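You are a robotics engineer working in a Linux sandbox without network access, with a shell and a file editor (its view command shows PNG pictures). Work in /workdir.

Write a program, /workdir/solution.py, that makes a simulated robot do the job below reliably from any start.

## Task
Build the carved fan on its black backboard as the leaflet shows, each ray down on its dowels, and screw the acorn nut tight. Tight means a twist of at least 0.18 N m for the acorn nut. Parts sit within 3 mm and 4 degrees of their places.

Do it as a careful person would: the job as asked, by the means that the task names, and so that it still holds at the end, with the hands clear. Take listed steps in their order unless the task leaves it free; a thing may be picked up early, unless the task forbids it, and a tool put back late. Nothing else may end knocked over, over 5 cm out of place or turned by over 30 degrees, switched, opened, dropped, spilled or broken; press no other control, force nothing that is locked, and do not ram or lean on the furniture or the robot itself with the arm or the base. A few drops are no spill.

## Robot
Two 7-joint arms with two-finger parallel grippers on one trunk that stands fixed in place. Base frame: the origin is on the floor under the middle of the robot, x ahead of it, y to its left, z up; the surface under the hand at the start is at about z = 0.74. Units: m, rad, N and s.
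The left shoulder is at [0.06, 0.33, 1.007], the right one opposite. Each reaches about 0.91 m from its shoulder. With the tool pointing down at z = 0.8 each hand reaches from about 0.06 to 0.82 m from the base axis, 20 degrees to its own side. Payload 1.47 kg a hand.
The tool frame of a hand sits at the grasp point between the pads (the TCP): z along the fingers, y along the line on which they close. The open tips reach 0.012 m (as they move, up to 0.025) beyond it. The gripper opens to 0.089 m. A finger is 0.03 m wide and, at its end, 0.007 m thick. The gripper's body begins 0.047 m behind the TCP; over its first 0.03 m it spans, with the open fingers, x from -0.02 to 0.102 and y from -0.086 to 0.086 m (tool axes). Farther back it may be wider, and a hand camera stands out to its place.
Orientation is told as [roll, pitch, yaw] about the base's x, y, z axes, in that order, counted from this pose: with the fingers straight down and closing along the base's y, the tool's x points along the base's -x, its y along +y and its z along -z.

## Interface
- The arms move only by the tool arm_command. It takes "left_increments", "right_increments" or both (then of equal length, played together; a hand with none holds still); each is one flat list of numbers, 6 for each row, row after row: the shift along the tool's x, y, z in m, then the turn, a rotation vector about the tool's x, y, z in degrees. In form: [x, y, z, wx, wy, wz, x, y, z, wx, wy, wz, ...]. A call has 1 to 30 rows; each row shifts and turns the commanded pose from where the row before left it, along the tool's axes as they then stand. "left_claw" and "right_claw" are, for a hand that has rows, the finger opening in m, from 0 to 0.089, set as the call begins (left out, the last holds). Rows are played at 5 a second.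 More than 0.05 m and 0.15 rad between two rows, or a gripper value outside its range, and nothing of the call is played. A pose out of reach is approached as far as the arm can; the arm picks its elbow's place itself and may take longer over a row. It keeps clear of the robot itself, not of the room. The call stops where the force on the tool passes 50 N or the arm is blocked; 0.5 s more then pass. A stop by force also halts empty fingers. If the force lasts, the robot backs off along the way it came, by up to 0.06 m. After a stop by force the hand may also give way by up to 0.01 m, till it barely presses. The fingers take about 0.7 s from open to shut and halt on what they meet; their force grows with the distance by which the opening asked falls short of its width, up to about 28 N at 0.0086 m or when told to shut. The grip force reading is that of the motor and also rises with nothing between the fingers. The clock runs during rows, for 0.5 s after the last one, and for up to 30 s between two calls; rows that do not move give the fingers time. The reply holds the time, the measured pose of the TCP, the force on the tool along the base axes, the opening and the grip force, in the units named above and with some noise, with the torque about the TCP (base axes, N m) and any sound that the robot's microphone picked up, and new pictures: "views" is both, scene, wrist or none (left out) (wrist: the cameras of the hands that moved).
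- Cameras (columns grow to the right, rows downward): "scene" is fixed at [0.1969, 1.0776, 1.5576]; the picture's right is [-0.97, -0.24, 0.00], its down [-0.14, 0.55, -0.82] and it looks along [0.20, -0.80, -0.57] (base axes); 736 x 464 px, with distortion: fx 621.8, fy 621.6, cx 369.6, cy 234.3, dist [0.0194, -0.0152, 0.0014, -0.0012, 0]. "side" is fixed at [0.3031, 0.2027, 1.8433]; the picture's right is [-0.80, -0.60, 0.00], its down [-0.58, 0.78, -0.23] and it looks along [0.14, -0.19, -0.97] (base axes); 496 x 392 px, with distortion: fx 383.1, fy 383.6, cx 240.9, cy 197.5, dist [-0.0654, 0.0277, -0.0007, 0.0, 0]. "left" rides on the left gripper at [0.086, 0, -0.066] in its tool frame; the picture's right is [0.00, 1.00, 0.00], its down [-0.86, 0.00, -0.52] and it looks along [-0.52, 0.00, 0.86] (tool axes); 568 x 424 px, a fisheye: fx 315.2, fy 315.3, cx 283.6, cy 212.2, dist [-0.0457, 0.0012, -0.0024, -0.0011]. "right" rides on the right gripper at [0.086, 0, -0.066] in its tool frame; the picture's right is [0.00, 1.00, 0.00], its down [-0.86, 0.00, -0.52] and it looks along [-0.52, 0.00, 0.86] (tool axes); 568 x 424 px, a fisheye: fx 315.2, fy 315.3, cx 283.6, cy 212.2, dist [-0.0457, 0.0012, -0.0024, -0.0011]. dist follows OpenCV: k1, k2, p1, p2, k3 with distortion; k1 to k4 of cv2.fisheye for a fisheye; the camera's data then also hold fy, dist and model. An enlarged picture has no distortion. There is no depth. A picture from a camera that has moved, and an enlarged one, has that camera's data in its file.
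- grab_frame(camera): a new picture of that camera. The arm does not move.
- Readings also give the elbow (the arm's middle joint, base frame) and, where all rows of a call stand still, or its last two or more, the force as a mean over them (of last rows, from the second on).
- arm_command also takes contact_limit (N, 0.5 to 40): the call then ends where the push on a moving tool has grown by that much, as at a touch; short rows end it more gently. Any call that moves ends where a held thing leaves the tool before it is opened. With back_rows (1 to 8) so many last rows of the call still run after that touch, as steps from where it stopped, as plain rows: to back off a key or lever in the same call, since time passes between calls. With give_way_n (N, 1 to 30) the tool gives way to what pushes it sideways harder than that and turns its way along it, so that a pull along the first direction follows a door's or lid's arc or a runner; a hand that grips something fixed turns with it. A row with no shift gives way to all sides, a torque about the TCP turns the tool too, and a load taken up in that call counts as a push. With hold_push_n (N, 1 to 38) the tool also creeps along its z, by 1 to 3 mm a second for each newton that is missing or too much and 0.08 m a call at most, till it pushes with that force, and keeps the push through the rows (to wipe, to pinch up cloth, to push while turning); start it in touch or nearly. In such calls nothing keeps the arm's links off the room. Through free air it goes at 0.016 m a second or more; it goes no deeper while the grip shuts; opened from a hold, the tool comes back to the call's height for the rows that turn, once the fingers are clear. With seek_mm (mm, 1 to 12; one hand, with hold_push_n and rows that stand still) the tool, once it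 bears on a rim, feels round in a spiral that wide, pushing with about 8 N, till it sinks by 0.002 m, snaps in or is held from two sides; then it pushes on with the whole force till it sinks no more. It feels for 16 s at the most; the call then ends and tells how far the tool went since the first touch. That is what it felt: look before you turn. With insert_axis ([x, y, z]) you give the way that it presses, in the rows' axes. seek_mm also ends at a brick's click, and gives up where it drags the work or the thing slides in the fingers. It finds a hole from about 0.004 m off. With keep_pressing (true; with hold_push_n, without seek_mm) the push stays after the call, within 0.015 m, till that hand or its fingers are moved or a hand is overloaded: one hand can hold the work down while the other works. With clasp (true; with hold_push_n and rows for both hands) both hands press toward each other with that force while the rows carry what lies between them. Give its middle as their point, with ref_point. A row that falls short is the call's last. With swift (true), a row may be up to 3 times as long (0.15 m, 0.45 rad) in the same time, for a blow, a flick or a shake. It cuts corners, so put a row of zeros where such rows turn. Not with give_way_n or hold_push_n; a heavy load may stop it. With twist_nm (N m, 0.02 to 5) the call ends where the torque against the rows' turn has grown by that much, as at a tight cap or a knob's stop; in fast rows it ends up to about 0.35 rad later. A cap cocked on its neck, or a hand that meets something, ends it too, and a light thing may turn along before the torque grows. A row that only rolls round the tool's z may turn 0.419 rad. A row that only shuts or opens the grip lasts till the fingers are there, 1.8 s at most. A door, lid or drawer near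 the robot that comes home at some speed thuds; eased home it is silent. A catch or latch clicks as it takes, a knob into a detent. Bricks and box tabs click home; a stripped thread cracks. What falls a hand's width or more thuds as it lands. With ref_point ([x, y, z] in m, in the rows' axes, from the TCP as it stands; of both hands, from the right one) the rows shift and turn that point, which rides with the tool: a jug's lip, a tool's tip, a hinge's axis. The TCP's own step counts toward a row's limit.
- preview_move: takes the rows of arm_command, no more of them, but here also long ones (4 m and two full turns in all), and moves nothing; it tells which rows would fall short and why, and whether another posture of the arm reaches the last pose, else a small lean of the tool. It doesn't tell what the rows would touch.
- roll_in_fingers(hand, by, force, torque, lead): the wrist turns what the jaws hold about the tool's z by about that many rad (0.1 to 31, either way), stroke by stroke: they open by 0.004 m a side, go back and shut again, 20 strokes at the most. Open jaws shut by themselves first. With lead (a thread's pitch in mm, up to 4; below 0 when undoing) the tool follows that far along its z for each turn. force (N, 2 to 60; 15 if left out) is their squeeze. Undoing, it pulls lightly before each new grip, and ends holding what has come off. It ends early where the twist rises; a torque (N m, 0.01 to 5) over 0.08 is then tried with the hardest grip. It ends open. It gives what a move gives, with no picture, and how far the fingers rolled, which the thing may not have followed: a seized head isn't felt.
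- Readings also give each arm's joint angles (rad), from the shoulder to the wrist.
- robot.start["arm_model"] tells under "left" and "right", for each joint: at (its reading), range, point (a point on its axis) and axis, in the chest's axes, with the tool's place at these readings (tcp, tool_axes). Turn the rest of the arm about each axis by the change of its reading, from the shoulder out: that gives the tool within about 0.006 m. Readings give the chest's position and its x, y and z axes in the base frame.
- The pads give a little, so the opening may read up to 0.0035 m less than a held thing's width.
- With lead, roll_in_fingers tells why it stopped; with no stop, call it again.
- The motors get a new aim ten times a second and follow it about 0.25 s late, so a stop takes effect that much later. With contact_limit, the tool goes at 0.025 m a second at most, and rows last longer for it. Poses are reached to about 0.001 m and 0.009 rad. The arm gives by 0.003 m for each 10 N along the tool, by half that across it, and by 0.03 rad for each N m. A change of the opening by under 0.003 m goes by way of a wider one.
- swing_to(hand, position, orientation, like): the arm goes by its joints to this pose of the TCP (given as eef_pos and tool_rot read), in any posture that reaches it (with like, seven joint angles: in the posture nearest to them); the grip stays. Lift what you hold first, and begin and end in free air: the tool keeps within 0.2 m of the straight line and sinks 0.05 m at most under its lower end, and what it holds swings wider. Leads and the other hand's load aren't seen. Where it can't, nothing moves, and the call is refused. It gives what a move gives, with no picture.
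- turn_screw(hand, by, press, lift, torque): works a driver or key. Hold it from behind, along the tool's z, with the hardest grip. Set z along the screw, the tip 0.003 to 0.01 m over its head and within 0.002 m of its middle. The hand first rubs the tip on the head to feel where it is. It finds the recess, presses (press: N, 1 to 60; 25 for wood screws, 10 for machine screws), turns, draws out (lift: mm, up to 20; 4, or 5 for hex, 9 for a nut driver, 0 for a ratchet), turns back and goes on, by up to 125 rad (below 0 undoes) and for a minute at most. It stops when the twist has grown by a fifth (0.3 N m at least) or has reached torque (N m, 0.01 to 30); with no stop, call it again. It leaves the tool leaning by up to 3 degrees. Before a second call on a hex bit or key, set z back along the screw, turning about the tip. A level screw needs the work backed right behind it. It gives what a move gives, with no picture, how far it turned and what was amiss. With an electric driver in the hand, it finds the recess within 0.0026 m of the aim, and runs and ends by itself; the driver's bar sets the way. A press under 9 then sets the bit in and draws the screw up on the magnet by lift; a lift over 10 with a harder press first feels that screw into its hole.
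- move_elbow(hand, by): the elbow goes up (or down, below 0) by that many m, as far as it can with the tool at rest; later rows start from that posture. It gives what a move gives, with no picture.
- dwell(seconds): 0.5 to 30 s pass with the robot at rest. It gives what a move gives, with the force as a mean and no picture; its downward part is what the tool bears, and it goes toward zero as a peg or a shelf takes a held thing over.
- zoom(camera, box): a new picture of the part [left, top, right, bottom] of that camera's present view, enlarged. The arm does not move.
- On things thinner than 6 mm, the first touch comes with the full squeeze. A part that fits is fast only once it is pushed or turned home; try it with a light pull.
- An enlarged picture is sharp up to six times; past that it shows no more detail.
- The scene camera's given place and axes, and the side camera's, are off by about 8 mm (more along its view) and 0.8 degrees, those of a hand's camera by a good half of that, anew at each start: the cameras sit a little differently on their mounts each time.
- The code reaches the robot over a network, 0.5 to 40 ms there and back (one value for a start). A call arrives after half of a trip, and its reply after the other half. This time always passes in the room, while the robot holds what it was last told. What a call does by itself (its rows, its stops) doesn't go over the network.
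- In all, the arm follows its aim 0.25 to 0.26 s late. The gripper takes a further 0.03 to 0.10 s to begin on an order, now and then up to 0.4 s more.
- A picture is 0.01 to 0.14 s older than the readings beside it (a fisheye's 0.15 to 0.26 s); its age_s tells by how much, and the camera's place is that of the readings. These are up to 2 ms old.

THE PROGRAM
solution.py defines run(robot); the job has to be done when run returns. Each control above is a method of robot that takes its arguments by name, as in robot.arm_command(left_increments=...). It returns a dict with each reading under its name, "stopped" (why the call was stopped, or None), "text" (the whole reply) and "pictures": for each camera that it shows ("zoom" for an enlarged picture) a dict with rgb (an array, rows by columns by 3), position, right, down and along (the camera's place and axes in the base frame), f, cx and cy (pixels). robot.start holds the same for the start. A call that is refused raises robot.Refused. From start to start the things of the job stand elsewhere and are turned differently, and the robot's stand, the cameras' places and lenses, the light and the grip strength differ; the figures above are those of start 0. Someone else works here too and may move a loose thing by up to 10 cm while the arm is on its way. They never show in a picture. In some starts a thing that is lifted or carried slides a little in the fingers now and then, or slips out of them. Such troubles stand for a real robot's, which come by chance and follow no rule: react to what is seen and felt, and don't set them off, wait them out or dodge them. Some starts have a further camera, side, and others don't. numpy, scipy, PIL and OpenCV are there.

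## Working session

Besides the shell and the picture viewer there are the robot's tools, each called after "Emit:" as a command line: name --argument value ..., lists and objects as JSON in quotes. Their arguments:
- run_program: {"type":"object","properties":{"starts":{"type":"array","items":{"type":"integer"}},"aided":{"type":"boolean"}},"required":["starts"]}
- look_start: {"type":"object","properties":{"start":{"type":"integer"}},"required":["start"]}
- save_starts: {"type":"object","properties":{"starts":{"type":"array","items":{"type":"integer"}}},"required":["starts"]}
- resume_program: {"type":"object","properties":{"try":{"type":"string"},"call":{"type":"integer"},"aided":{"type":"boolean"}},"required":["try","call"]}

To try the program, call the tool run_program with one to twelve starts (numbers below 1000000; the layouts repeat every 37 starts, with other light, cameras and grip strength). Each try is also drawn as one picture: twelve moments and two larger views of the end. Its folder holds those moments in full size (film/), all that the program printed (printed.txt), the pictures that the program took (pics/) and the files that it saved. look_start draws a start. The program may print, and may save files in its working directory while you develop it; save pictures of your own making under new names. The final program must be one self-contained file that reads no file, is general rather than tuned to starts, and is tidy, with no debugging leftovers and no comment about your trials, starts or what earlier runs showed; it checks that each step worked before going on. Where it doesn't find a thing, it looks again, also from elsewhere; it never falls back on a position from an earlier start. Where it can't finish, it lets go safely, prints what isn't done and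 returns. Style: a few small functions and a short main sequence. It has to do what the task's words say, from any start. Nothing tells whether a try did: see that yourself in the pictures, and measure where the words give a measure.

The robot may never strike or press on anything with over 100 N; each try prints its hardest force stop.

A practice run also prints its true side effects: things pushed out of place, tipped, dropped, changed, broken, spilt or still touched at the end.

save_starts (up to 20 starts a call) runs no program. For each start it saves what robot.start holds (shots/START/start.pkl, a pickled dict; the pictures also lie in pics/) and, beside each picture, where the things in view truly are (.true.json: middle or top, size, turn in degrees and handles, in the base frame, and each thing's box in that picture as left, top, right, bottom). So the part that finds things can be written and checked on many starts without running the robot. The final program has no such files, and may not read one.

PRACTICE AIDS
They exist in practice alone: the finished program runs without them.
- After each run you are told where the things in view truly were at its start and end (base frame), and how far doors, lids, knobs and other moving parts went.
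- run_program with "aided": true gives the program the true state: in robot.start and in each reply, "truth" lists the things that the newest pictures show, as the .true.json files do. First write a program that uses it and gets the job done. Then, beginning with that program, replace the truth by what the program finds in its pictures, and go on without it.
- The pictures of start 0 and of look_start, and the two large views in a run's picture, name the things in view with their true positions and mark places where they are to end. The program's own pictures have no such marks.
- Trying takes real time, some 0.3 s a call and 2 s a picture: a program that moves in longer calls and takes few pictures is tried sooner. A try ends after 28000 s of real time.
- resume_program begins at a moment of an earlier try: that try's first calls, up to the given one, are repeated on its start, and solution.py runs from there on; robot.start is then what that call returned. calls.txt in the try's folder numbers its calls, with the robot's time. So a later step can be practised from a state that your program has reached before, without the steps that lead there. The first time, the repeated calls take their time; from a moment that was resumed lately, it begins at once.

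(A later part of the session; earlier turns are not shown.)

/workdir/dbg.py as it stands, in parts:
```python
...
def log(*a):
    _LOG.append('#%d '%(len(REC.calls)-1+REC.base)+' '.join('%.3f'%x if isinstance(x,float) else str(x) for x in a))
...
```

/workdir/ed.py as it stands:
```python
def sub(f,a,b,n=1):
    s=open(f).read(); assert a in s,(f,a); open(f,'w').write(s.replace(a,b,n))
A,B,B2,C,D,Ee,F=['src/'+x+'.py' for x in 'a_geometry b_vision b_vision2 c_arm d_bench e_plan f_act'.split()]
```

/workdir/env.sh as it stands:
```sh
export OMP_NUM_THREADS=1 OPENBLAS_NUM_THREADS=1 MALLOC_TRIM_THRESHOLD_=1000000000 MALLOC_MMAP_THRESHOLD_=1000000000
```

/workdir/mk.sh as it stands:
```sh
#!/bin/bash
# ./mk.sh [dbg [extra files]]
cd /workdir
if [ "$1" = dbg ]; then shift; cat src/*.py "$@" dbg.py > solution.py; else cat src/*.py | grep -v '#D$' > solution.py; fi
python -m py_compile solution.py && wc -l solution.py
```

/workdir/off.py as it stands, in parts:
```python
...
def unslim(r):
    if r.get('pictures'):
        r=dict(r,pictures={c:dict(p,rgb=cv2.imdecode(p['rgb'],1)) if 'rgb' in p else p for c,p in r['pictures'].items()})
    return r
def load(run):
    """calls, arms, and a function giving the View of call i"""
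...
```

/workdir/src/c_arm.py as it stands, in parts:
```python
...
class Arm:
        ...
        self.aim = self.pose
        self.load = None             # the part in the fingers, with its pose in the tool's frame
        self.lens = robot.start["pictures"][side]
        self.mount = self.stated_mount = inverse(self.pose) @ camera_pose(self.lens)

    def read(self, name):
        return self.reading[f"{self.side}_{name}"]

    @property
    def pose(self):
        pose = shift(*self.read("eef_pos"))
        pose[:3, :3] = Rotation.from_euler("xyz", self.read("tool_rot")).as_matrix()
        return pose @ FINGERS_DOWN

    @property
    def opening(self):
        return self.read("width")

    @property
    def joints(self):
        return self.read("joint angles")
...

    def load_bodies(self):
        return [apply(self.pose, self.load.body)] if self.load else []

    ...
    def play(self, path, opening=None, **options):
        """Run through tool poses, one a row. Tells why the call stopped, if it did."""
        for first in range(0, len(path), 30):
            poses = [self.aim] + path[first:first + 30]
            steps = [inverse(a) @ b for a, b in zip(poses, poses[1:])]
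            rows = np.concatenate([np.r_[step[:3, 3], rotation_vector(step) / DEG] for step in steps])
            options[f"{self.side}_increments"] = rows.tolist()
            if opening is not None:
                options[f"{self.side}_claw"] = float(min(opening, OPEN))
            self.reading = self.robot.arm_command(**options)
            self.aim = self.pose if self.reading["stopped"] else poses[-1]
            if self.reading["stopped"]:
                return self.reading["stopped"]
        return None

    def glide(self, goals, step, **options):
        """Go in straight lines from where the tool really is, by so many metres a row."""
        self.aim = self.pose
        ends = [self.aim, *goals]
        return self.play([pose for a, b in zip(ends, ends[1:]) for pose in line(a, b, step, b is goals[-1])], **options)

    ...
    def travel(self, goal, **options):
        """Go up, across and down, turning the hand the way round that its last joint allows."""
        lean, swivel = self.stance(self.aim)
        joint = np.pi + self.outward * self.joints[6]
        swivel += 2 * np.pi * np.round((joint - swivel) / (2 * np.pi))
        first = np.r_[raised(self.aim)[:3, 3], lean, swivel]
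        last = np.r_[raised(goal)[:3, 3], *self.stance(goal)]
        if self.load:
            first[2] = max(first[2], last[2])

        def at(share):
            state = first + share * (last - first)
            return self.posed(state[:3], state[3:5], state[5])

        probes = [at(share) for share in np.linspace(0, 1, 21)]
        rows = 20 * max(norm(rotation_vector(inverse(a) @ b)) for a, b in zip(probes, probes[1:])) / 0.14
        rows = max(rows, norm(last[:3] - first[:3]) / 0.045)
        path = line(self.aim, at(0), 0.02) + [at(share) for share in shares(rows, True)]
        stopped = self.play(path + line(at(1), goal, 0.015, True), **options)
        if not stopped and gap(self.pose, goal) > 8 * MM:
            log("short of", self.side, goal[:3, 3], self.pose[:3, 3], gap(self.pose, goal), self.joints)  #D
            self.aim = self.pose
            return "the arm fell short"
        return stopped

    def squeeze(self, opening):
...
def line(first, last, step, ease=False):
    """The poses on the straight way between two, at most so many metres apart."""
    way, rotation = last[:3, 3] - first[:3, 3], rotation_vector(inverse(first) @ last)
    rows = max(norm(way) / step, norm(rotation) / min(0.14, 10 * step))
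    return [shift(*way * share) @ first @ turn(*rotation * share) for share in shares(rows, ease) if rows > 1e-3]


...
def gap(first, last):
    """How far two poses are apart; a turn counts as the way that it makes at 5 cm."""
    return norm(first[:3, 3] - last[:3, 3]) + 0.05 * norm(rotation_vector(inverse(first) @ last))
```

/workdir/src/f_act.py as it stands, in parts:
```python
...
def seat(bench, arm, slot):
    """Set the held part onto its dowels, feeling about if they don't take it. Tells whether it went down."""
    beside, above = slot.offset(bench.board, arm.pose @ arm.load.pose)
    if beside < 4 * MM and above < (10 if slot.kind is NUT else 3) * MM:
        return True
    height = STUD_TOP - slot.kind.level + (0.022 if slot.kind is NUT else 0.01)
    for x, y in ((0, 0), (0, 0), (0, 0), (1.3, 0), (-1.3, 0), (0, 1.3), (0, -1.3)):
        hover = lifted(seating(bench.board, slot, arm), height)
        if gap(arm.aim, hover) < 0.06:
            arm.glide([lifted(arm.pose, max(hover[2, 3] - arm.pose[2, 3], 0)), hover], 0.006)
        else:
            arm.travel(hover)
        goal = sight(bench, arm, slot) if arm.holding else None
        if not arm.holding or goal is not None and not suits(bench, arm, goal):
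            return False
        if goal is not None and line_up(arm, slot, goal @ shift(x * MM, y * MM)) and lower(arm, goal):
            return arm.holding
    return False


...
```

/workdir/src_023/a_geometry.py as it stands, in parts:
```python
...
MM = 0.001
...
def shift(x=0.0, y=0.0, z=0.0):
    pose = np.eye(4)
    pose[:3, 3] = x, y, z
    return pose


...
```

```bash
cd /workdir && . env.sh && cat > t1.py <<'E'
exec(open('off.py').read())
np.set_printoptions(precision=3)
C=pickle.load(open('runs/023_start20/calls.pkl','rb'))
for i in (282,284,286,292,294):
    n,k,r=C[i]
    print(i,repr(r['text'])[:700]); print({a:b for a,b in r.items() if not a.startswith(('left','right','chest','text','pictures'))})
    print(np.reshape(k['right_increments'],(-1,6))[:4])
E
python t1.py | cut -c1-900
```

```text
282 "t: 741.1\nleft_eef_pos: [0.3697, 0.4607, 1.0064]\nleft_tool_rot: [0.002, 0.004, -2.27]\nleft_wrist_force: [0.0, -0.1, -0.2]\nleft_wrist_torque: [-0.01, 0.0, 0.0]\nleft_width: 0.0886\nleft_finger_force: 0.0\nleft_joint angles: [1.983, 0.613, -2.529, 2.37, 0.351, 1.306, 0.14]\nleft_elbow: [0.0329, 0.1986, 1.2686]\nright_eef_pos: [0.8022, -0.039, 0.859]\nright_tool_rot: [0.002, 0.344, -3.065]\nright_wrist_force: [0.1, 0.3, 0.4]\nright_wrist_torque: [-0.03, -0.03, 0.03]\nright_width: 0.0344\nright_finger_force: 28.0\nright_joint angles: [0.407, 1.307, -0.024, 0.389, -0.096, 1.122, 0.356]\nright_elbow: [0.3367, -0.2128, 1.0318]\nright hand out of reach, approached as far as the arm can: row 14 (
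{'stopped': None, 't': 741.1}
[[ 0.006  0.    -0.015 -0.    -0.    -0.   ]
 [ 0.006  0.    -0.015 -0.    -0.    -0.   ]
 [ 0.006  0.    -0.015 -0.    -0.     0.   ]
 [ 0.006  0.    -0.015  0.    -0.     0.   ]]
284 "t: 742.7\nleft_eef_pos: [0.3697, 0.4607, 1.0064]\nleft_tool_rot: [0.002, 0.004, -2.27]\nleft_wrist_force: [-0.6, 0.2, 0.5]\nleft_wrist_torque: [-0.03, 0.01, 0.02]\nleft_width: 0.0886\nleft_finger_force: 0.0\nleft_joint angles: [1.983, 0.613, -2.529, 2.37, 0.351, 1.306, 0.14]\nleft_elbow: [0.0329, 0.1986, 1.2686]\nright_eef_pos: [0.8004, -0.0403, 0.8755]\nright_tool_rot: [0.002, 0.342, -3.067]\nright_wrist_force: [-0.3, -0.4, -0.4]\nright_wrist_torque: [0.05, -0.01, 0.01]\nright_width: 0.0344\nright_finger_force: 27.7\nright_joint angles: [0.407, 1.274, -0.026, 0.4, -0.093, 1.145, 0.353]\nright_elbow: [0.3296, -0.2107, 1.0443]\nright hand out of reach, approached as far as the arm can: row 2
{'stopped': None, 't': 742.7}
[[ 0.006  0.    -0.016 -0.     0.     0.   ]
 [ 0.006  0.    -0.016 -0.     0.     0.   ]
 [ 0.006  0.    -0.016 -0.     0.     0.   ]
 [ 0.006  0.    -0.016 -0.     0.     0.   ]]
286 "t: 745.6\nleft_eef_pos: [0.3698, 0.4606, 1.0064]\nleft_tool_rot: [0.002, 0.004, -2.27]\nleft_wrist_force: [-0.8, -0.2, -1.0]\nleft_wrist_torque: [0.02, -0.02, 0.0]\nleft_width: 0.0886\nleft_finger_force: 0.0\nleft_joint angles: [1.983, 0.613, -2.529, 2.37, 0.351, 1.306, 0.14]\nleft_elbow: [0.0329, 0.1986, 1.2686]\nright_eef_pos: [0.7983, -0.041, 0.9007]\nright_tool_rot: [0.0, 0.349, -3.065]\nright_wrist_force: [-0.2, -0.7, -0.9]\nright_wrist_torque: [0.02, -0.04, 0.03]\nright_width: 0.0344\nright_finger_force: 27.4\nright_joint angles: [0.419, 1.229, -0.079, 0.417, -0.04, 1.168, 0.339]\nright_elbow: [0.3285, -0.2146, 1.0573]\nright hand out of reach, approached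 as far as the arm can: row 2 
{'stopped': None, 't': 745.6}
[[ 0.006  0.    -0.016  0.    -0.     0.   ]
 [ 0.006  0.    -0.016  0.    -0.     0.   ]
 [ 0.006  0.    -0.016  0.    -0.     0.   ]
 [-0.025 -0.033 -0.009 -0.604  3.358  3.632]]
292 "t: 752.1\nleft_eef_pos: [0.3697, 0.4607, 1.0064]\nleft_tool_rot: [0.002, 0.004, -2.27]\nleft_wrist_force: [-0.1, 0.0, -0.2]\nleft_wrist_torque: [0.0, 0.02, 0.0]\nleft_width: 0.0886\nleft_finger_force: 0.0\nleft_joint angles: [1.983, 0.613, -2.529, 2.37, 0.351, 1.306, 0.14]\nleft_elbow: [0.0329, 0.1986, 1.2686]\nright_eef_pos: [0.7958, -0.0406, 0.9192]\nright_tool_rot: [-0.002, 0.354, -3.065]\nright_wrist_force: [-0.3, -0.6, 0.3]\nright_wrist_torque: [-0.02, 0.0, -0.02]\nright_width: 0.0344\nright_finger_force: 27.6\nright_joint angles: [0.429, 1.173, -0.103, 0.469, -0.016, 1.166, 0.333]\nright_elbow: [0.3238, -0.2136, 1.0741]\nright hand out of reach, approached as far as the arm can: row 1
{'stopped': None, 't': 752.1}
[[ 0.006 -0.    -0.017 -0.    -0.    -0.   ]
 [ 0.006 -0.    -0.017 -0.    -0.    -0.   ]
 [-0.021 -0.004 -0.008  2.124 -0.269 -5.97 ]
 [-0.02  -0.006 -0.007  2.153 -0.08  -6.008]]
294 "t: 756.0\nleft_eef_pos: [0.3696, 0.4607, 1.0063]\nleft_tool_rot: [0.002, 0.004, -2.27]\nleft_wrist_force: [0.5, -1.1, -0.4]\nleft_wrist_torque: [0.0, 0.0, 0.01]\nleft_width: 0.0886\nleft_finger_force: 0.1\nleft_joint angles: [1.983, 0.613, -2.529, 2.37, 0.351, 1.306, 0.14]\nleft_elbow: [0.0329, 0.1986, 1.2686]\nright_eef_pos: [0.6846, 0.0847, 0.924]\nright_tool_rot: [-0.145, 0.565, 2.92]\nright_wrist_force: [-0.2, 0.2, -0.3]\nright_wrist_torque: [-0.03, 0.02, 0.02]\nright_width: 0.0344\nright_finger_force: 27.7\nright_joint angles: [0.887, 0.737, -0.337, 1.353, -0.195, 0.613, 1.002]\nright_elbow: [0.2211, -0.1595, 1.1926]\nright joints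 allow a turn about the tool's z of: [2.618, -4.363]\nch
{'stopped': None, 't': 756.0}
[[ 0.002 -0.    -0.006 -0.    -0.    -0.   ]
 [-0.024 -0.034 -0.009 -0.648  3.177  3.639]
 [-0.025 -0.032 -0.01  -0.069  3.3    3.621]
 [-0.027 -0.03  -0.012  0.527  3.335  3.63 ]]
```

```bash
cd /workdir && . env.sh && cat > t1.py <<'E'
exec(open('off.py').read())
C=pickle.load(open('runs/023_start20/calls.pkl','rb'))
for i in (282,284,286,292):
    n,k,r=C[i]
    print(i,[l for l in r['text'].split('\n') if 'out of reach' in l or 'row' in l])
import re,collections
for d in sorted(glob.glob('runs/01[89]*')+glob.glob('runs/02[0-2]*')):
    C=pickle.load(open(d+'/calls.pkl','rb'))
    x=[(i,re.sub('.*arm can: ','',l)[:60]) for i,(n,k,r) in enumerate(C) for l in r.get('text','').split('\n') if 'out of reach' in l]
    if x: print(d,len(x),x[:2])
E
python t1.py | cut -c1-700
```

```text
282 ['right hand out of reach, approached as far as the arm can: row 14 (row 14: the arm is stretched; short by 0.015 m and 0.0 rad)']
284 ['right hand out of reach, approached as far as the arm can: row 2 (row 2: the arm is stretched; short by 0.018 m and 0.0 rad)']
286 ['right hand out of reach, approached as far as the arm can: row 2 (row 2: the arm is stretched; short by 0.009 m and 0.0 rad)']
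292 ['right hand out of reach, approached as far as the arm can: row 1 (row 1: the arm is stretched; short by 0.009 m and 0.0 rad)']
runs/019_start5 1 [(242, 'row 15 (row 15: the arm is stretched; short by 0.008 m and 0')]
runs/019_start7 1 [(277, 'row 26 (row 26: joint 1 at its end (1 is at the shoulder); s')]
```

```bash
cd /workdir && . env.sh && python - <<'E'
exec(open('ed.py').read())
sub(C,'''        """Run through tool poses, one a row. Tells why the call stopped, if it did."""''','''        """Run through tool poses, one a row. Tells whether the arm stopped on the way."""''')
sub(C,'''            self.aim = self.pose if self.reading["stopped"] else poses[-1]
            if self.reading["stopped"]:
                return self.reading["stopped"]
        return None
''','''            if self.reading["stopped"] or self.overstretched:
                self.aim = self.pose
                return True
            self.aim = poses[-1]
        return False
''')
sub(C,'''    def load_bodies(self):''','''    @property
    def overstretched(self):
        return "out of reach" in self.reading["text"]

    def load_bodies(self):''')
sub(C,'''        """Go up, across and down, turning the hand the way round that its last joint allows."""''','''        """Go up, across and down, turning the hand the way round that its last joint allows.
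        Tells whether the arm stopped short."""''')
sub(C,'''        stopped = self.play(path + line(at(1), goal, 0.015, True), **options)
        if not stopped and gap(self.pose, goal) > 8 * MM:
            log("short of", self.side, goal[:3, 3], self.pose[:3, 3], gap(self.pose, goal), self.joints)  #D
            self.aim = self.pose
            return "the arm fell short"
        return stopped
''','''        if not self.play(path + line(at(1), goal, 0.015, True), **options) and gap(self.pose, goal) < 8 * MM:
            return False
        log("short of", self.side, goal[:3, 3] * 1000, self.pose[:3, 3] * 1000, self.overstretched, self.joints)  #D
        self.aim = self.pose
        if self.overstretched:
            self.glide([shift(*0.08 * (self.shoulder - self.pose[:3, 3])) @ self.pose], 0.02, contact_limit=4)
        return True
''')
sub(F,'''        else:
            arm.travel(hover)
        goal''','''        elif arm.travel(hover):
            return False
        goal''')
E
python - <<'E'
import pickle
C=pickle.load(open('/workdir/runs/023_start20/calls.pkl','rb'))
print({n:'text' in r for n,k,r in C})
E
./mk.sh dbg; rm -rf src_024; cp -r src src_024; ls runs | sed 's/.*start//' | sort -n | uniq | tr '\n' ' '
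```

```text
{'start': True, 'arm_command': True, 'swing_to': True, 'zoom': True, 'grab_frame': True}
1593 solution.py
0 1 2 3 5 6 7 8 9 10 11 12 13 14 16 17 19 20 24 30 34 35 36 67 
```

Emit:
run_program --starts '[57,58,63,69,70,71,73,40,43,48]'

```text
start 57: the program ran to its end; ended at 980 s after 344 calls; force stops 0; side effects: none; picture: runs/024_start57/film.png
truly, at the start (base frame, m): half-round backboard middle [0.71, -0.02, 0.774], turned -90.0 degrees; shortest walnut ray middle [0.733, 0.177, 0.756], turned 0.0 degrees; short walnut ray middle [0.74, 0.299, 0.756], turned 0.0 degrees; long walnut ray middle [0.587, 0.238, 0.756], turned 0.0 degrees; longest walnut ray middle [0.569, 0.182, 0.756], turned 178.0 degrees; long walnut ray middle [0.587, 0.299, 0.756], turned 0.0 degrees; short walnut ray middle [0.543, 0.046, 0.747], turned -108.0 degrees; shortest walnut ray middle [0.733, 0.238, 0.756], turned 0.0 degrees; short lime ray middle [0.702, -0.283, 0.756], turned 2.0 degrees; middle cherry ray middle [0.567, -0.227, 0.756], turned 2.0 degrees; long lime ray middle [0.633, -0.436, 0.756], turned 6.0 degrees; long lime ray middle [0.579, -0.35, 0.756], turned 2.0 degrees; middle cherry ray middle [0.569, -0.288, 0.756], turned 2.0 degrees; short lime ray middle [0.7, -0.221, 0.756], turned 2.0 degrees; half-round hub middle [0.829, -0.287, 0.746], turned -66.0 degrees; acorn nut middle [0.551, -0.161, 0.756], turned -142.0 degrees
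truly, at the end (base frame, m): half-round backboard middle [0.709, -0.019, 0.774], turned -90.0 degrees; shortest walnut ray middle [0.637, -0.11, 0.767], turned -78.0 degrees; short walnut ray middle [0.679, -0.098, 0.767], turned -52.0 degrees; long walnut ray middle [0.714, 0.027, 0.767], turned 26.0 degrees; longest walnut ray middle [0.732, -0.02, 0.767], turned 0.0 degrees; long walnut ray middle [0.714, -0.066, 0.767], turned -26.0 degrees; short walnut ray middle [0.679, 0.059, 0.767], turned 52.0 degrees; shortest walnut ray middle [0.637, 0.072, 0.767], turned 78.0 degrees; short lime ray middle [0.654, -0.097, 0.781], turned -65.0 degrees; middle cherry ray middle [0.69, -0.078, 0.781], turned -39.0 degrees; long lime ray middle [0.714, -0.042, 0.781], turned -14.0 degrees; long lime ray middle [0.714, 0.003, 0.781], turned 13.0 degrees; middle cherry ray middle [0.689, 0.039, 0.781], turned 39.0 degrees; short lime ray middle [0.653, 0.058, 0.781], turned 65.0 degrees; half-round hub middle [0.64, -0.02, 0.794], turned -90.0 degrees; acorn nut middle [0.637, -0.019, 0.817], turned 16.0 degrees
real 1850 cpu 235

start 58: the program ran to its end; ended at 865 s after 306 calls; force stops 0; side effects: none; picture: runs/024_start58/film.png
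truly, at the start (base frame, m): half-round backboard middle [0.659, 0.13, 0.774], turned -90.0 degrees; shortest walnut ray middle [0.683, 0.327, 0.756], turned 0.0 degrees; short walnut ray middle [0.793, 0.376, 0.747], turned -98.0 degrees; long walnut ray middle [0.537, 0.388, 0.756], turned 0.0 degrees; longest walnut ray middle [0.544, 0.51, 0.756], turned 0.0 degrees; long walnut ray middle [0.537, 0.449, 0.756], turned 0.0 degrees; short walnut ray middle [0.53, 0.327, 0.756], turned 0.0 degrees; shortest walnut ray middle [0.683, 0.388, 0.756], turned 0.0 degrees; short lime ray middle [0.654, -0.129, 0.756], turned 0.0 degrees; middle cherry ray middle [0.477, 0.129, 0.747], turned 97.0 degrees; long lime ray middle [0.504, -0.322, 0.752], turned 75.0 degrees; long lime ray middle [0.528, -0.191, 0.756], turned 0.0 degrees; middle cherry ray middle [0.525, -0.091, 0.756], turned 142.0 degrees; short lime ray middle [0.654, -0.067, 0.756], turned 0.0 degrees; half-round hub middle [0.71, -0.227, 0.755], turned -96.0 degrees; acorn nut middle [0.638, -0.249, 0.765], turned -17.0 degrees
truly, at the end (base frame, m): half-round backboard middle [0.658, 0.13, 0.774], turned -90.0 degrees; shortest walnut ray middle [0.586, 0.22, 0.767], turned 78.0 degrees; short walnut ray middle [0.627, 0.208, 0.767], turned 53.0 degrees; long walnut ray middle [0.663, 0.083, 0.767], turned -26.0 degrees; longest walnut ray middle [0.681, 0.13, 0.767], turned 1.0 degrees; long walnut ray middle [0.662, 0.177, 0.767], turned 26.0 degrees; short walnut ray middle [0.629, 0.051, 0.767], turned -51.0 degrees; shortest walnut ray middle [0.586, 0.038, 0.767], turned -78.0 degrees; short lime ray middle [0.604, 0.052, 0.781], turned -64.0 degrees; middle cherry ray middle [0.639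, 0.071, 0.781], turned -39.0 degrees; long lime ray middle [0.664, 0.152, 0.781], turned 14.0 degrees; long lime ray middle [0.665, 0.107, 0.781], turned -13.0 degrees; middle cherry ray middle [0.639, 0.188, 0.781], turned 39.0 degrees; short lime ray middle [0.602, 0.208, 0.781], turned 65.0 degrees; half-round hub middle [0.589, 0.129, 0.794], turned -90.0 degrees; acorn nut middle [0.586, 0.129, 0.817], turned 159.0 degrees
real 1727 cpu 182

start 63: the program ran to its end; ended at 879 s after 329 calls; force stops 0; side effects: none; picture: runs/024_start63/film.png
truly, at the start (base frame, m): half-round backboard middle [0.709, 0.08, 0.774], turned -90.0 degrees; shortest walnut ray middle [0.733, 0.277, 0.756], turned 0.0 degrees; short walnut ray middle [0.79, 0.462, 0.756], turned -18.0 degrees; long walnut ray middle [0.587, 0.338, 0.756], turned 0.0 degrees; longest walnut ray middle [0.594, 0.46, 0.756], turned 0.0 degrees; long walnut ray middle [0.587, 0.399, 0.756], turned 0.0 degrees; short walnut ray middle [0.58, 0.277, 0.756], turned 0.0 degrees; shortest walnut ray middle [0.773, 0.348, 0.756], turned -19.0 degrees; short lime ray middle [0.817, -0.164, 0.752], turned -40.0 degrees; middle cherry ray middle [0.528, -0.042, 0.747], turned -28.0 degrees; long lime ray middle [0.578, -0.303, 0.756], turned 0.0 degrees; long lime ray middle [0.578, -0.241, 0.756], turned 0.0 degrees; middle cherry ray middle [0.668, -0.421, 0.747], turned -173.0 degrees; short lime ray middle [0.704, -0.117, 0.756], turned 0.0 degrees; half-round hub middle [0.797, -0.268, 0.754], turned 176.0 degrees; acorn nut middle [0.684, -0.197, 0.765], turned 49.0 degrees
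truly, at the end (base frame, m): half-round backboard middle [0.709, 0.08, 0.774], turned -90.0 degrees; shortest walnut ray middle [0.635, 0.17, 0.767], turned 78.0 degrees; short walnut ray middle [0.679, 0.001, 0.767], turned -51.0 degrees; long walnut ray middle [0.713, 0.126, 0.767], turned 26.0 degrees; longest walnut ray middle [0.731, 0.08, 0.767], turned 0.0 degrees; long walnut ray middle [0.713, 0.033, 0.767], turned -26.0 degrees; short walnut ray middle [0.679, 0.158, 0.767], turned 52.0 degrees; shortest walnut ray middle [0.637, -0.012, 0.767], turned -77.0 degrees; short lime ray middle [0.653, 0.157, 0.781], turned 66.0 degrees; middle cherry ray middle [0.689, 0.138, 0.781], turned 39.0 degrees; long lime ray middle [0.715, 0.102, 0.781], turned 13.0 degrees; long lime ray middle [0.714, 0.058, 0.781], turned -13.0 degrees; middle cherry ray middle [0.69, 0.02, 0.781], turned -39.0 degrees; short lime ray middle [0.654, 0.001, 0.781], turned -63.0 degrees; half-round hub middle [0.64, 0.079, 0.794], turned -90.0 degrees; acorn nut middle [0.637, 0.079, 0.817], turned -147.0 degrees
real 1678 cpu 154

start 69: the program ran to its end; ended at 1045 s after 370 calls; force stops 0; side effects: none; picture: runs/024_start69/film.png
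truly, at the start (base frame, m): half-round backboard middle [0.709, 0.13, 0.774], turned -90.0 degrees; shortest walnut ray middle [0.733, 0.327, 0.756], turned 0.0 degrees; short walnut ray middle [0.77, 0.445, 0.756], turned -173.0 degrees; long walnut ray middle [0.587, 0.388, 0.756], turned 0.0 degrees; longest walnut ray middle [0.594, 0.51, 0.756], turned 0.0 degrees; long walnut ray middle [0.563, 0.453, 0.756], turned 170.0 degrees; short walnut ray middle [0.58, 0.327, 0.756], turned 0.0 degrees; shortest walnut ray middle [0.812, 0.521, 0.756], turned 170.0 degrees; short lime ray middle [0.641, -0.123, 0.756], turned 94.0 degrees; middle cherry ray middle [0.53, 0.162, 0.747], turned -73.0 degrees; long lime ray middle [0.621, -0.37, 0.747], turned -165.0 degrees; long lime ray middle [0.739, -0.32, 0.753], turned 88.0 degrees; middle cherry ray middle [0.517, -0.204, 0.756], turned 80.0 degrees; short lime ray middle [0.519, -0.028, 0.754], turned -92.0 degrees; half-round hub middle [0.831, -0.195, 0.751], turned -147.0 degrees; acorn nut middle [0.578, -0.2, 0.765], turned -45.0 degrees
truly, at the end (base frame, m): half-round backboard middle [0.708, 0.13, 0.774], turned -90.0 degrees; shortest walnut ray middle [0.637, 0.039, 0.767], turned -78.0 degrees; short walnut ray middle [0.679, 0.209, 0.767], turned 52.0 degrees; long walnut ray middle [0.713, 0.083, 0.767], turned -26.0 degrees; longest walnut ray middle [0.73, 0.13, 0.767], turned 0.0 degrees; long walnut ray middle [0.713, 0.177, 0.767], turned 26.0 degrees; short walnut ray middle [0.679, 0.051, 0.767], turned -52.0 degrees; shortest walnut ray middle [0.635, 0.221, 0.767], turned 78.0 degrees; short lime ray middle [0.653, 0.052, 0.781], turned -65.0 degrees; middle cherry ray middle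 [0.69, 0.071, 0.781], turned -39.0 degrees; long lime ray middle [0.714, 0.108, 0.781], turned -13.0 degrees; long lime ray middle [0.715, 0.153, 0.781], turned 13.0 degrees; middle cherry ray middle [0.689, 0.189, 0.781], turned 41.0 degrees; short lime ray middle [0.653, 0.208, 0.781], turned 65.0 degrees; half-round hub middle [0.639, 0.13, 0.794], turned -90.0 degrees; acorn nut middle [0.637, 0.13, 0.817], turned 20.0 degrees
real 1932 cpu 229

start 70: the program ran to its end; ended at 851 s after 304 calls; force stops 0; side effects: none; picture: runs/024_start70/film.png
truly, at the start (base frame, m): half-round backboard middle [0.709, -0.02, 0.774], turned -90.0 degrees; shortest walnut ray middle [0.733, 0.177, 0.756], turned 0.0 degrees; short walnut ray middle [0.74, 0.299, 0.756], turned 0.0 degrees; long walnut ray middle [0.587, 0.238, 0.756], turned 0.0 degrees; longest walnut ray middle [0.594, 0.36, 0.756], turned 0.0 degrees; long walnut ray middle [0.587, 0.299, 0.756], turned 0.0 degrees; short walnut ray middle [0.58, 0.177, 0.756], turned 0.0 degrees; shortest walnut ray middle [0.733, 0.238, 0.756], turned 0.0 degrees; short lime ray middle [0.726, -0.245, 0.756], turned 71.0 degrees; middle cherry ray middle [0.5, -0.179, 0.754], turned -65.0 degrees; long lime ray middle [0.757, -0.437, 0.756], turned 85.0 degrees; long lime ray middle [0.578, -0.341, 0.756], turned 0.0 degrees; middle cherry ray middle [0.571, -0.279, 0.756], turned 0.0 degrees; short lime ray middle [0.522, -0.037, 0.747], turned 53.0 degrees; half-round hub middle [0.607, -0.5, 0.746], turned -143.0 degrees; acorn nut middle [0.732, -0.331, 0.765], turned -19.0 degrees
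truly, at the end (base frame, m): half-round backboard middle [0.709, -0.02, 0.774], turned -90.0 degrees; shortest walnut ray middle [0.637, -0.111, 0.767], turned -78.0 degrees; short walnut ray middle [0.679, -0.099, 0.767], turned -52.0 degrees; long walnut ray middle [0.713, 0.027, 0.767], turned 26.0 degrees; longest walnut ray middle [0.731, -0.021, 0.767], turned 0.0 degrees; long walnut ray middle [0.714, -0.067, 0.767], turned -26.0 degrees; short walnut ray middle [0.679, 0.059, 0.767], turned 52.0 degrees; shortest walnut ray middle [0.637, 0.071, 0.767], turned 78.0 degrees; short lime ray middle [0.654, -0.098, 0.781], turned -65.0 degrees; middle cherry ray middle [0.689, -0.078, 0.781], turned -39.0 degrees; long lime ray middle [0.715, -0.043, 0.781], turned -13.0 degrees; long lime ray middle [0.715, 0.002, 0.781], turned 13.0 degrees; middle cherry ray middle [0.69, 0.038, 0.781], turned 39.0 degrees; short lime ray middle [0.654, 0.057, 0.781], turned 65.0 degrees; half-round hub middle [0.639, -0.02, 0.794], turned -90.0 degrees; acorn nut middle [0.637, -0.02, 0.817], turned 153.0 degrees
real 1654 cpu 180

start 71: the program ran to its end; ended at 994 s after 348 calls; force stops 0; side effects: none; picture: runs/024_start71/film.png
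truly, at the start (base frame, m): half-round backboard middle [0.61, -0.02, 0.774], turned -90.0 degrees; shortest walnut ray middle [0.633, 0.177, 0.756], turned 0.0 degrees; short walnut ray middle [0.64, 0.299, 0.756], turned 0.0 degrees; long walnut ray middle [0.487, 0.238, 0.756], turned 0.0 degrees; longest walnut ray middle [0.49, 0.346, 0.756], turned 0.0 degrees; long walnut ray middle [0.487, 0.299, 0.756], turned 0.0 degrees; short walnut ray middle [0.749, 0.127, 0.747], turned 90.0 degrees; shortest walnut ray middle [0.633, 0.238, 0.756], turned 0.0 degrees; short lime ray middle [0.61, -0.294, 0.756], turned 1.0 degrees; middle cherry ray middle [0.476, -0.234, 0.756], turned 1.0 degrees; long lime ray middle [0.554, -0.474, 0.753], turned -42.0 degrees; long lime ray middle [0.428, -0.367, 0.756], turned 54.0 degrees; middle cherry ray middle [0.432, -0.051, 0.747], turned 77.0 degrees; short lime ray middle [0.609, -0.232, 0.756], turned 1.0 degrees; half-round hub middle [0.655, -0.387, 0.755], turned -89.0 degrees; acorn nut middle [0.708, -0.289, 0.76], turned 39.0 degrees
truly, at the end (base frame, m): half-round backboard middle [0.609, -0.02, 0.774], turned -90.0 degrees; shortest walnut ray middle [0.538, 0.071, 0.767], turned 78.0 degrees; short walnut ray middle [0.579, -0.099, 0.767], turned -52.0 degrees; long walnut ray middle [0.614, 0.028, 0.767], turned 26.0 degrees; longest walnut ray middle [0.632, -0.02, 0.767], turned 0.0 degrees; long walnut ray middle [0.614, -0.066, 0.767], turned -26.0 degrees; short walnut ray middle [0.579, 0.06, 0.767], turned 52.0 degrees; shortest walnut ray middle [0.537, -0.11, 0.767], turned -79.0 degrees; short lime ray middle [0.554, 0.058, 0.781], turned 65.0 degrees; middle cherry ray middle [0.59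, 0.039, 0.781], turned 39.0 degrees; long lime ray middle [0.615, -0.042, 0.781], turned -13.0 degrees; long lime ray middle [0.615, 0.003, 0.781], turned 13.0 degrees; middle cherry ray middle [0.589, -0.078, 0.781], turned -39.0 degrees; short lime ray middle [0.554, -0.097, 0.781], turned -65.0 degrees; half-round hub middle [0.54, -0.019, 0.794], turned -90.0 degrees; acorn nut middle [0.538, -0.02, 0.817], turned 172.0 degrees
real 1842 cpu 237

start 73: the program ran to its end; ended at 990 s after 363 calls; force stops 0; side effects: none; picture: runs/024_start73/film.png
truly, at the start (base frame, m): half-round backboard middle [0.61, -0.02, 0.774], turned -90.0 degrees; shortest walnut ray middle [0.633, 0.177, 0.756], turned 0.0 degrees; short walnut ray middle [0.64, 0.299, 0.756], turned 0.0 degrees; long walnut ray middle [0.731, 0.344, 0.755], turned -177.0 degrees; longest walnut ray middle [0.494, 0.36, 0.756], turned 0.0 degrees; long walnut ray middle [0.537, 0.246, 0.756], turned -173.0 degrees; short walnut ray middle [0.425, 0.132, 0.754], turned 70.0 degrees; shortest walnut ray middle [0.776, 0.214, 0.747], turned 97.0 degrees; short lime ray middle [0.569, -0.274, 0.756], turned -4.0 degrees; middle cherry ray middle [0.444, -0.235, 0.756], turned 10.0 degrees; long lime ray middle [0.524, -0.435, 0.754], turned 0.0 degrees; long lime ray middle [0.478, -0.341, 0.756], turned 0.0 degrees; middle cherry ray middle [0.429, -0.023, 0.747], turned 110.0 degrees; short lime ray middle [0.718, -0.27, 0.752], turned -180.0 degrees; half-round hub middle [0.648, -0.435, 0.755], turned 77.0 degrees; acorn nut middle [0.473, -0.498, 0.756], turned 20.0 degrees
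truly, at the end (base frame, m): half-round backboard middle [0.608, -0.02, 0.774], turned -90.0 degrees; shortest walnut ray middle [0.536, -0.111, 0.767], turned -78.0 degrees; short walnut ray middle [0.578, 0.058, 0.767], turned 52.0 degrees; long walnut ray middle [0.613, 0.027, 0.767], turned 26.0 degrees; longest walnut ray middle [0.631, -0.019, 0.767], turned 0.0 degrees; long walnut ray middle [0.613, -0.066, 0.767], turned -26.0 degrees; short walnut ray middle [0.578, -0.098, 0.767], turned -52.0 degrees; shortest walnut ray middle [0.536, 0.071, 0.767], turned 78.0 degrees; short lime ray middle [0.553, 0.058, 0.781], turned 65.0 degrees; middle cherry ray middle [0.589, -0.078, 0.781], turned -39.0 degrees; long lime ray middle [0.614, -0.042, 0.781], turned -14.0 degrees; long lime ray middle [0.615, 0.003, 0.781], turned 13.0 degrees; middle cherry ray middle [0.589, 0.039, 0.781], turned 39.0 degrees; short lime ray middle [0.553, -0.098, 0.781], turned -65.0 degrees; half-round hub middle [0.538, -0.02, 0.794], turned -90.0 degrees; acorn nut middle [0.537, -0.02, 0.817], turned -164.0 degrees
real 1842 cpu 176

start 40: the program ran to its end; ended at 996 s after 354 calls; force stops 0; side effects: none; picture: runs/024_start40/film.png
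truly, at the start (base frame, m): half-round backboard middle [0.709, 0.13, 0.774], turned -90.0 degrees; shortest walnut ray middle [0.733, 0.327, 0.756], turned 0.0 degrees; short walnut ray middle [0.798, 0.492, 0.756], turned -49.0 degrees; long walnut ray middle [0.587, 0.388, 0.756], turned 0.0 degrees; longest walnut ray middle [0.594, 0.51, 0.756], turned 0.0 degrees; long walnut ray middle [0.587, 0.449, 0.756], turned 0.0 degrees; short walnut ray middle [0.58, 0.327, 0.756], turned 0.0 degrees; shortest walnut ray middle [0.733, 0.388, 0.756], turned 0.0 degrees; short lime ray middle [0.704, -0.129, 0.756], turned 0.0 degrees; middle cherry ray middle [0.529, 0.042, 0.747], turned -60.0 degrees; long lime ray middle [0.611, -0.295, 0.753], turned 161.0 degrees; long lime ray middle [0.578, -0.191, 0.756], turned 0.0 degrees; middle cherry ray middle [0.532, -0.104, 0.756], turned 28.0 degrees; short lime ray middle [0.704, -0.067, 0.756], turned 0.0 degrees; half-round hub middle [0.748, -0.222, 0.755], turned -90.0 degrees; acorn nut middle [0.832, -0.212, 0.756], turned -123.0 degrees
truly, at the end (base frame, m): half-round backboard middle [0.709, 0.13, 0.774], turned -90.0 degrees; shortest walnut ray middle [0.637, 0.039, 0.767], turned -77.0 degrees; short walnut ray middle [0.679, 0.051, 0.767], turned -52.0 degrees; long walnut ray middle [0.714, 0.177, 0.767], turned 27.0 degrees; longest walnut ray middle [0.731, 0.13, 0.767], turned 1.0 degrees; long walnut ray middle [0.714, 0.083, 0.767], turned -25.0 degrees; short walnut ray middle [0.679, 0.208, 0.767], turned 52.0 degrees; shortest walnut ray middle [0.637, 0.221, 0.767], turned 79.0 degrees; short lime ray middle [0.655, 0.051, 0.781], turned -66.0 degrees; middle cherry ray middle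 [0.691, 0.071, 0.781], turned -38.0 degrees; long lime ray middle [0.715, 0.153, 0.781], turned 13.0 degrees; long lime ray middle [0.716, 0.107, 0.781], turned -13.0 degrees; middle cherry ray middle [0.689, 0.188, 0.781], turned 40.0 degrees; short lime ray middle [0.654, 0.207, 0.781], turned 65.0 degrees; half-round hub middle [0.64, 0.129, 0.794], turned -90.0 degrees; acorn nut middle [0.638, 0.129, 0.817], turned -131.0 degrees
real 1832 cpu 226

start 43: the program ran to its end; ended at 1016 s after 357 calls; force stops 0; side effects: none; picture: runs/024_start43/film.png
truly, at the start (base frame, m): half-round backboard middle [0.709, 0.13, 0.774], turned -90.0 degrees; shortest walnut ray middle [0.733, 0.327, 0.756], turned 0.0 degrees; short walnut ray middle [0.74, 0.449, 0.756], turned 0.0 degrees; long walnut ray middle [0.587, 0.388, 0.756], turned 0.0 degrees; longest walnut ray middle [0.594, 0.51, 0.756], turned 0.0 degrees; long walnut ray middle [0.587, 0.449, 0.756], turned 0.0 degrees; short walnut ray middle [0.58, 0.327, 0.756], turned 0.0 degrees; shortest walnut ray middle [0.733, 0.388, 0.756], turned 0.0 degrees; short lime ray middle [0.558, -0.362, 0.747], turned 8.0 degrees; middle cherry ray middle [0.525, 0.079, 0.747], turned -108.0 degrees; long lime ray middle [0.578, -0.253, 0.756], turned 0.0 degrees; long lime ray middle [0.564, -0.141, 0.756], turned -175.0 degrees; middle cherry ray middle [0.843, -0.177, 0.747], turned 139.0 degrees; short lime ray middle [0.704, -0.067, 0.756], turned 0.0 degrees; half-round hub middle [0.748, -0.222, 0.755], turned -90.0 degrees; acorn nut middle [0.682, -0.222, 0.765], turned -90.0 degrees
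truly, at the end (base frame, m): half-round backboard middle [0.708, 0.131, 0.774], turned -90.0 degrees; shortest walnut ray middle [0.636, 0.221, 0.767], turned 78.0 degrees; short walnut ray middle [0.678, 0.052, 0.767], turned -52.0 degrees; long walnut ray middle [0.713, 0.177, 0.767], turned 26.0 degrees; longest walnut ray middle [0.73, 0.131, 0.767], turned 0.0 degrees; long walnut ray middle [0.713, 0.084, 0.767], turned -26.0 degrees; short walnut ray middle [0.677, 0.209, 0.767], turned 52.0 degrees; shortest walnut ray middle [0.636, 0.04, 0.767], turned -78.0 degrees; short lime ray middle [0.653, 0.053, 0.781], turned -65.0 degrees; middle cherry ray middle [0.688, 0.189, 0.781], turned 39.0 degrees; long lime ray middle [0.714, 0.108, 0.781], turned -12.0 degrees; long lime ray middle [0.714, 0.153, 0.781], turned 13.0 degrees; middle cherry ray middle [0.688, 0.072, 0.781], turned -39.0 degrees; short lime ray middle [0.653, 0.209, 0.781], turned 67.0 degrees; half-round hub middle [0.638, 0.131, 0.794], turned -90.0 degrees; acorn nut middle [0.636, 0.131, 0.817], turned -24.0 degrees
real 1863 cpu 234

start 48: the program ran to its end; ended at 1025 s after 337 calls; force stops 0; side effects: none; picture: runs/024_start48/film.png
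truly, at the start (base frame, m): half-round backboard middle [0.609, 0.03, 0.774], turned -90.0 degrees; shortest walnut ray middle [0.633, 0.227, 0.756], turned 0.0 degrees; short walnut ray middle [0.737, 0.334, 0.751], turned 96.0 degrees; long walnut ray middle [0.487, 0.288, 0.756], turned 0.0 degrees; longest walnut ray middle [0.538, 0.409, 0.756], turned -6.0 degrees; long walnut ray middle [0.453, 0.354, 0.756], turned -3.0 degrees; short walnut ray middle [0.43, 0.152, 0.752], turned 106.0 degrees; shortest walnut ray middle [0.634, 0.317, 0.756], turned -57.0 degrees; short lime ray middle [0.604, -0.232, 0.756], turned 1.0 degrees; middle cherry ray middle [0.47, -0.172, 0.756], turned 1.0 degrees; long lime ray middle [0.4, -0.363, 0.752], turned 94.0 degrees; long lime ray middle [0.475, -0.254, 0.756], turned 164.0 degrees; middle cherry ray middle [0.428, 0.004, 0.747], turned -127.0 degrees; short lime ray middle [0.603, -0.17, 0.756], turned 1.0 degrees; half-round hub middle [0.611, -0.375, 0.755], turned -111.0 degrees; acorn nut middle [0.736, -0.302, 0.756], turned -126.0 degrees
truly, at the end (base frame, m): half-round backboard middle [0.608, 0.029, 0.774], turned -90.0 degrees; shortest walnut ray middle [0.537, -0.062, 0.767], turned -78.0 degrees; short walnut ray middle [0.578, 0.108, 0.767], turned 53.0 degrees; long walnut ray middle [0.612, 0.076, 0.767], turned 26.0 degrees; longest walnut ray middle [0.63, 0.029, 0.767], turned 0.0 degrees; long walnut ray middle [0.613, -0.017, 0.767], turned -26.0 degrees; short walnut ray middle [0.579, -0.049, 0.767], turned -52.0 degrees; shortest walnut ray middle [0.535, 0.12, 0.767], turned 78.0 degrees; short lime ray middle [0.553, -0.049, 0.781], turned -65.0 degrees; middle cherry ray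 middle [0.589, 0.087, 0.781], turned 39.0 degrees; long lime ray middle [0.614, 0.052, 0.781], turned 13.0 degrees; long lime ray middle [0.615, 0.007, 0.781], turned -13.0 degrees; middle cherry ray middle [0.589, -0.029, 0.781], turned -38.0 degrees; short lime ray middle [0.552, 0.107, 0.781], turned 66.0 degrees; half-round hub middle [0.539, 0.029, 0.794], turned -90.0 degrees; acorn nut middle [0.537, 0.029, 0.817], turned -129.0 degrees
real 1889 cpu 278
```

```bash
cd /workdir && . env.sh; diff -rq src src_024; for d in runs/024_start*; do echo "$(basename $d): takes $(grep -c ' take ' $d/log.txt) notthere $(grep -c 'not there' $d/log.txt) lost $(grep -c LOST $d/log.txt) upset $(grep -c 'grip.*UPSET' $d/log.txt) drag $(grep -c DRAG $d/log.txt) follow $(grep -c 'follow board' $d/log.txt) short $(grep -c 'short of' $d/log.txt) cal $(grep -c calibrated $d/log.txt) sound $(grep -c SOUND $d/log.txt) | $(python rep.py 024 ${d##*start} | grep -o 'tight after.*')"; done
cat > endpic.py <<'E'
"""python endpic.py RUN: the last zoom that shows most of the fan, for each try"""
import sys,glob,cv2,numpy as np,os
ims=[]
for d in sorted(glob.glob(f'runs/{sys.argv[1]}_start*')):
    z=sorted(glob.glob(d+'/pics/*zoom*.png')); print(os.path.basename(d),len(z),os.listdir(d+'/film')[-3:],z[-1:])
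E
python endpic.py 024 | head -3
```

```text
024_start40: takes 19 notthere 0 lost 1 upset 0 drag 0 follow 1 short 1 cal 2 sound 0 | tight after 36.4 rad, twist 0.27; then 0.5 -1.3
024_start43: takes 19 notthere 0 lost 2 upset 0 drag 0 follow 0 short 2 cal 2 sound 0 | tight after 36.4 rad, twist 0.27; then 1.3 0.7
024_start48: takes 18 notthere 1 lost 1 upset 0 drag 0 follow 0 short 1 cal 2 sound 0 | tight after 36.4 rad, twist 0.27; then 1.4 0.5
024_start57: takes 18 notthere 0 lost 0 upset 0 drag 0 follow 0 short 0 cal 2 sound 0 | tight after 36.4 rad, twist 0.27; then 1. 1.3
024_start58: takes 16 notthere 1 lost 0 upset 0 drag 0 follow 0 short 0 cal 2 sound 0 | tight after 36.7 rad, twist 0.27; then 0.9 0.9
024_start63: takes 16 notthere 0 lost 0 upset 0 drag 0 follow 2 short 0 cal 2 sound 0 | tight after 36.6 rad, twist 0.27; then 0.8 1. 
024_start69: takes 19 notthere 1 lost 0 upset 0 drag 0 follow 0 short 0 cal 2 sound 0 | tight after 36.4 rad, twist 0.27; then 0.9 0.5
024_start70: takes 16 notthere 1 lost 0 upset 0 drag 0 follow 0 short 0 cal 2 sound 0 | tight after 36.7 rad, twist 0.27; then 1.5 0.8
024_start71: takes 19 notthere 0 lost 3 upset 0 drag 0 follow 0 short 4 cal 2 sound 0 | tight after 36.4 rad, twist 0.27; then 0.6 -0. 
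024_start73: takes 16 notthere 0 lost 0 upset 0 drag 0 follow 0 short 0 cal 2 sound 0 | tight after 41.4 rad, twist 0.26; then 1.4 0.8
024_start40 82 ['05_235s.png', '10_913s.png', '06_295s.png'] ['runs/024_start40/pics/400_zoom.png']
024_start43 81 ['01_27s.png', '03_125s.png', '04_176s.png'] ['runs/024_start43/pics/401_zoom.png']
024_start48 79 ['01_25s.png', '04_152s.png', '10_810s.png'] ['runs/024_start48/pics/381_zoom.png']
```

```bash
cd /workdir && . env.sh && ls runs/024_start40/film | tr '\n' ' '; cat > endpic.py <<'E'
"""python endpic.py RUN [starts]: for each try, the zoom taken after the hub was let go (it shows most of the fan)"""
import sys,glob,cv2,numpy as np,os,re
ims=[]
for d in sorted(glob.glob(f'runs/{sys.argv[1]}_start*')):
    if len(sys.argv)>2 and d.split('start')[1] not in sys.argv[2:]: continue
    z=sorted(glob.glob(d+'/pics/*zoom*.png'))
    im=cv2.imread(z[int(os.environ.get('K',-1))]); im=((im/255.)**.7*255).astype(np.uint8); im=cv2.resize(im,(380,380),interpolation=cv2.INTER_AREA)
    cv2.putText(im,os.path.basename(d),(5,15),0,.5,(0,0,255)); ims.append(im)
while len(ims)%5: ims.append(ims[0]*0)
cv2.imwrite('v/a.png',np.vstack([np.hstack(ims[i:i+5]) for i in range(0,len(ims),5)]))
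E
python endpic.py 024; grep -h -B3 -A2 "follow board" runs/024_start40/log.txt runs/024_start63/log.txt | cut -c1-150; grep -B2 -A3 "short of" runs/024_start71/log.txt | grep -v STOP | cut -c1-170; python rep.py 024 73 | tail -8 | cut -c1-170; grep -A1 "roll_in" runs/024_start73/log.txt | cut -c1-230
```

```text
00_0s.png 01_27s.png 02_75s.png 03_113s.png 04_151s.png 05_235s.png 06_295s.png 07_409s.png 08_518s.png 09_650s.png 10_913s.png 11_996s.png #169   grip 34.5 pitch 35  cost 1.8 open 46  
#171   sight part 1.00 1.00 [ 0.2  0.5 -0.7  0.3  0.3  1. ]
#171         board 0.38 34 [ 0.9  1.2 -0.1  0.  -0.  -1.6]
#174   follow board 0.79 1104 [ 3.2 -2.7 -0.  -0.  -0.  -1.1]
#176   sight part 1.00 1.00 [ 0.1 -0.2 -0.6  0.2  0.   0.2]
#176         board 0.83 79 [ 0.4 -1.1  0.1 -0.   0.   0.3]
--
#97   grip 28.4 pitch 25  cost 1.6 open 40  
#99   sight part 0.85 0.80 [-1.6 -0.5 -0.7 -0.2 -0.7 -1.3]
#99         board 0.44 24 [-0.4 -0.  -0.3  0.   0.   0. ]
#102   follow board 0.88 698 [-0.2  0.3 -0.9 -0.1 -0.   0. ]
#104   sight part 0.86 0.88 [ 0.  -0.5  0.1 -0.1  0.1 -0.1]
#104         board 0.68 32 [-1.4  1.9 -0.   0.   0.   1. ]
--
#106   lowered [ 0.6  0.2 11.1] [ 0.   0.1 -0. ] [-0.6, -0.2, 0.3] [-0.01, -0.01, -0.03]
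#108   sight part 0.86 0.84 [-0.1  0.7  0.6 -0.2 -0.2 -0.1]
#108         board 0.53 23 [-0.4 -0.2  0.1 -0.   0.   0.3]
#111   follow board 0.86 703 [ 1.1 -2.1 -1.  -0.1 -0.1 -1.1]
#113   sight part 0.85 0.92 [-0.  -0.4 -0.9  0.1  0.1  0.1]
#113         board 0.67 26 [-1.6  1.8 -0.7  0.1 -0.   1. ]
#52   grip 28.2 pitch 0  cost 0.1 open 40  
#53 short of left [544.1 104.7 844.8] [611.5 179.8 860.6] False [0.853, 0.557, -0.705, 1.747, 0.436, 0.993, 0.579]
#53   LOST [584.3 160.9 839.7] 0.000
#57   note board 0.93 661 [ 1.4 -0.6 -0.3 -0.  -0.1  0.2]
#57   search shortest walnut ray [0.6 0.2 0.7] [('[632.6 177.4 754.4]', '2.00')]
--
#245   grip 34.5 pitch 5  cost 0.2 open 46  
#246 short of right [638.1   7.4 844.2] [ 594.1 -322.7  859.5] False [0.049, 0.295, -0.059, 2.009, 0.115, 0.775, 0.297]
#246   LOST [ 572.  -312.1  840.3] 0.000
#249 short of right [ 511.3 -315.1  946.5] [ 511.6 -323.   945.9] False [0.066, -0.246, -0.049, 2.487, -0.026, 0.553, 0.014]
#250   note board 0.76 1238 [0.5 1.4 0.3 0.1 0.  0. ]
#250   search long lime ray [ 0.6 -0.3  0.7] [('[ 546.1 -483.   745.1]', '1.95'), ('[ 427.4 -364.9  751.1]', '1.85')]
#250 take long lime ray 13 right [ 427.4 -364.9  751.1] cost 0.3  
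--
#287   grip 54.1 pitch -0  cost 0.0 open 66  
#288 short of right [539.1 -19.7 841.3] [ 644.5 -346.5  861.5] False [-0.084, 0.494, 0.058, 1.684, -0.019, 0.972, -1.609]
#288   LOST [ 644.4 -346.3  843.4] 0.000
#292   search hub [ 0.6 -0.3  0.7] [('[ 649.4 -383.2  754.3]', '1.96')]
#292 take hub 0.000 right [ 649.4 -383.2  754.3] cost 0.0  
      #304 fouling 0.6 strain 0.02
      #306 lowered [ 0.3 -0.6 11. ] [ 0.2 -0.1 -0.2] [0.1, -0.2, 0.1] [-0.03, 0.07, 0.0]
      #308 fouling 1.4 strain 0.03
      #312 lowered [-1.2 -0.3 1.6] [ 0.1 0. -0.1] [0.3, -0.4, 1.1] [-0.03, -0.01, 0.03]
   #333 take acorn nut 0.000 right [ 473.4 -497.1 758.8] cost 0.0
      #337 fit 0.99 0.55 [ 472.4 -497.8 756.1] tilt 3 views 2
      #343 sight part 0.98 0.55 [ 0.8 -0.4 -0.9 0.2 0.5 0. ]
      #359 tight after 41.4 rad, twist 0.26; then 1.4 0.8
#347  * roll_in_fingers {'hand': 'right', 'by': 6, 'lead': 1.0, 'torque': 0.27} None {'t': 813.9, 'fingers rolled': 6.004, 'strokes': 3}
#348   inspect 0.97 0.55 board 0.93 190 [1.1 6.3] [ 1.  -0.1 -0.6 -0.1 -0.1  0.1]
--
#350  * roll_in_fingers {'hand': 'right', 'by': 15, 'lead': 1.0, 'torque': 0.27} None {'t': 875.2, 'fingers rolled': 14.992, 'strokes': 6}
#351   inspect 0.95 0.55 board 0.95 144 [1.2 3.7] [-0.8  0.3 -0.5 -0.   0.  -0.3]
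--
#353  * roll_in_fingers {'hand': 'right', 'by': 12, 'lead': 1.0, 'torque': 0.27} None {'t': 925.2, 'fingers rolled': 12.008, 'strokes': 5}
#354   inspect 0.99 0.55 board 0.97 100 [1.4 1.8] [-0.8  0.7  0.1  0.   0.   0.2]
--
#356  * roll_in_fingers {'hand': 'right', 'by': 6, 'lead': 1.0, 'torque': 0.27} None {'t': 954.9, 'fingers rolled': 6.004, 'strokes': 4}
#357   inspect 0.97 0.55 board 0.91 84 [1.4 1. ] [-0.6 -0.5 -0.   0.  -0.   0.1]
--
#359  * roll_in_fingers {'hand': 'right', 'by': 4, 'lead': 1.0, 'torque': 0.26} the twist at the wrist rose to the torque asked for {'t': 982.5, 'fingers rolled': 2.409, 'strokes': 4}
#360   inspect 0.97 0.55 board 1.00 65 [1.4 0.8] [-0.2 -0.5 -0.3  0.  -0.  -0.1]
```

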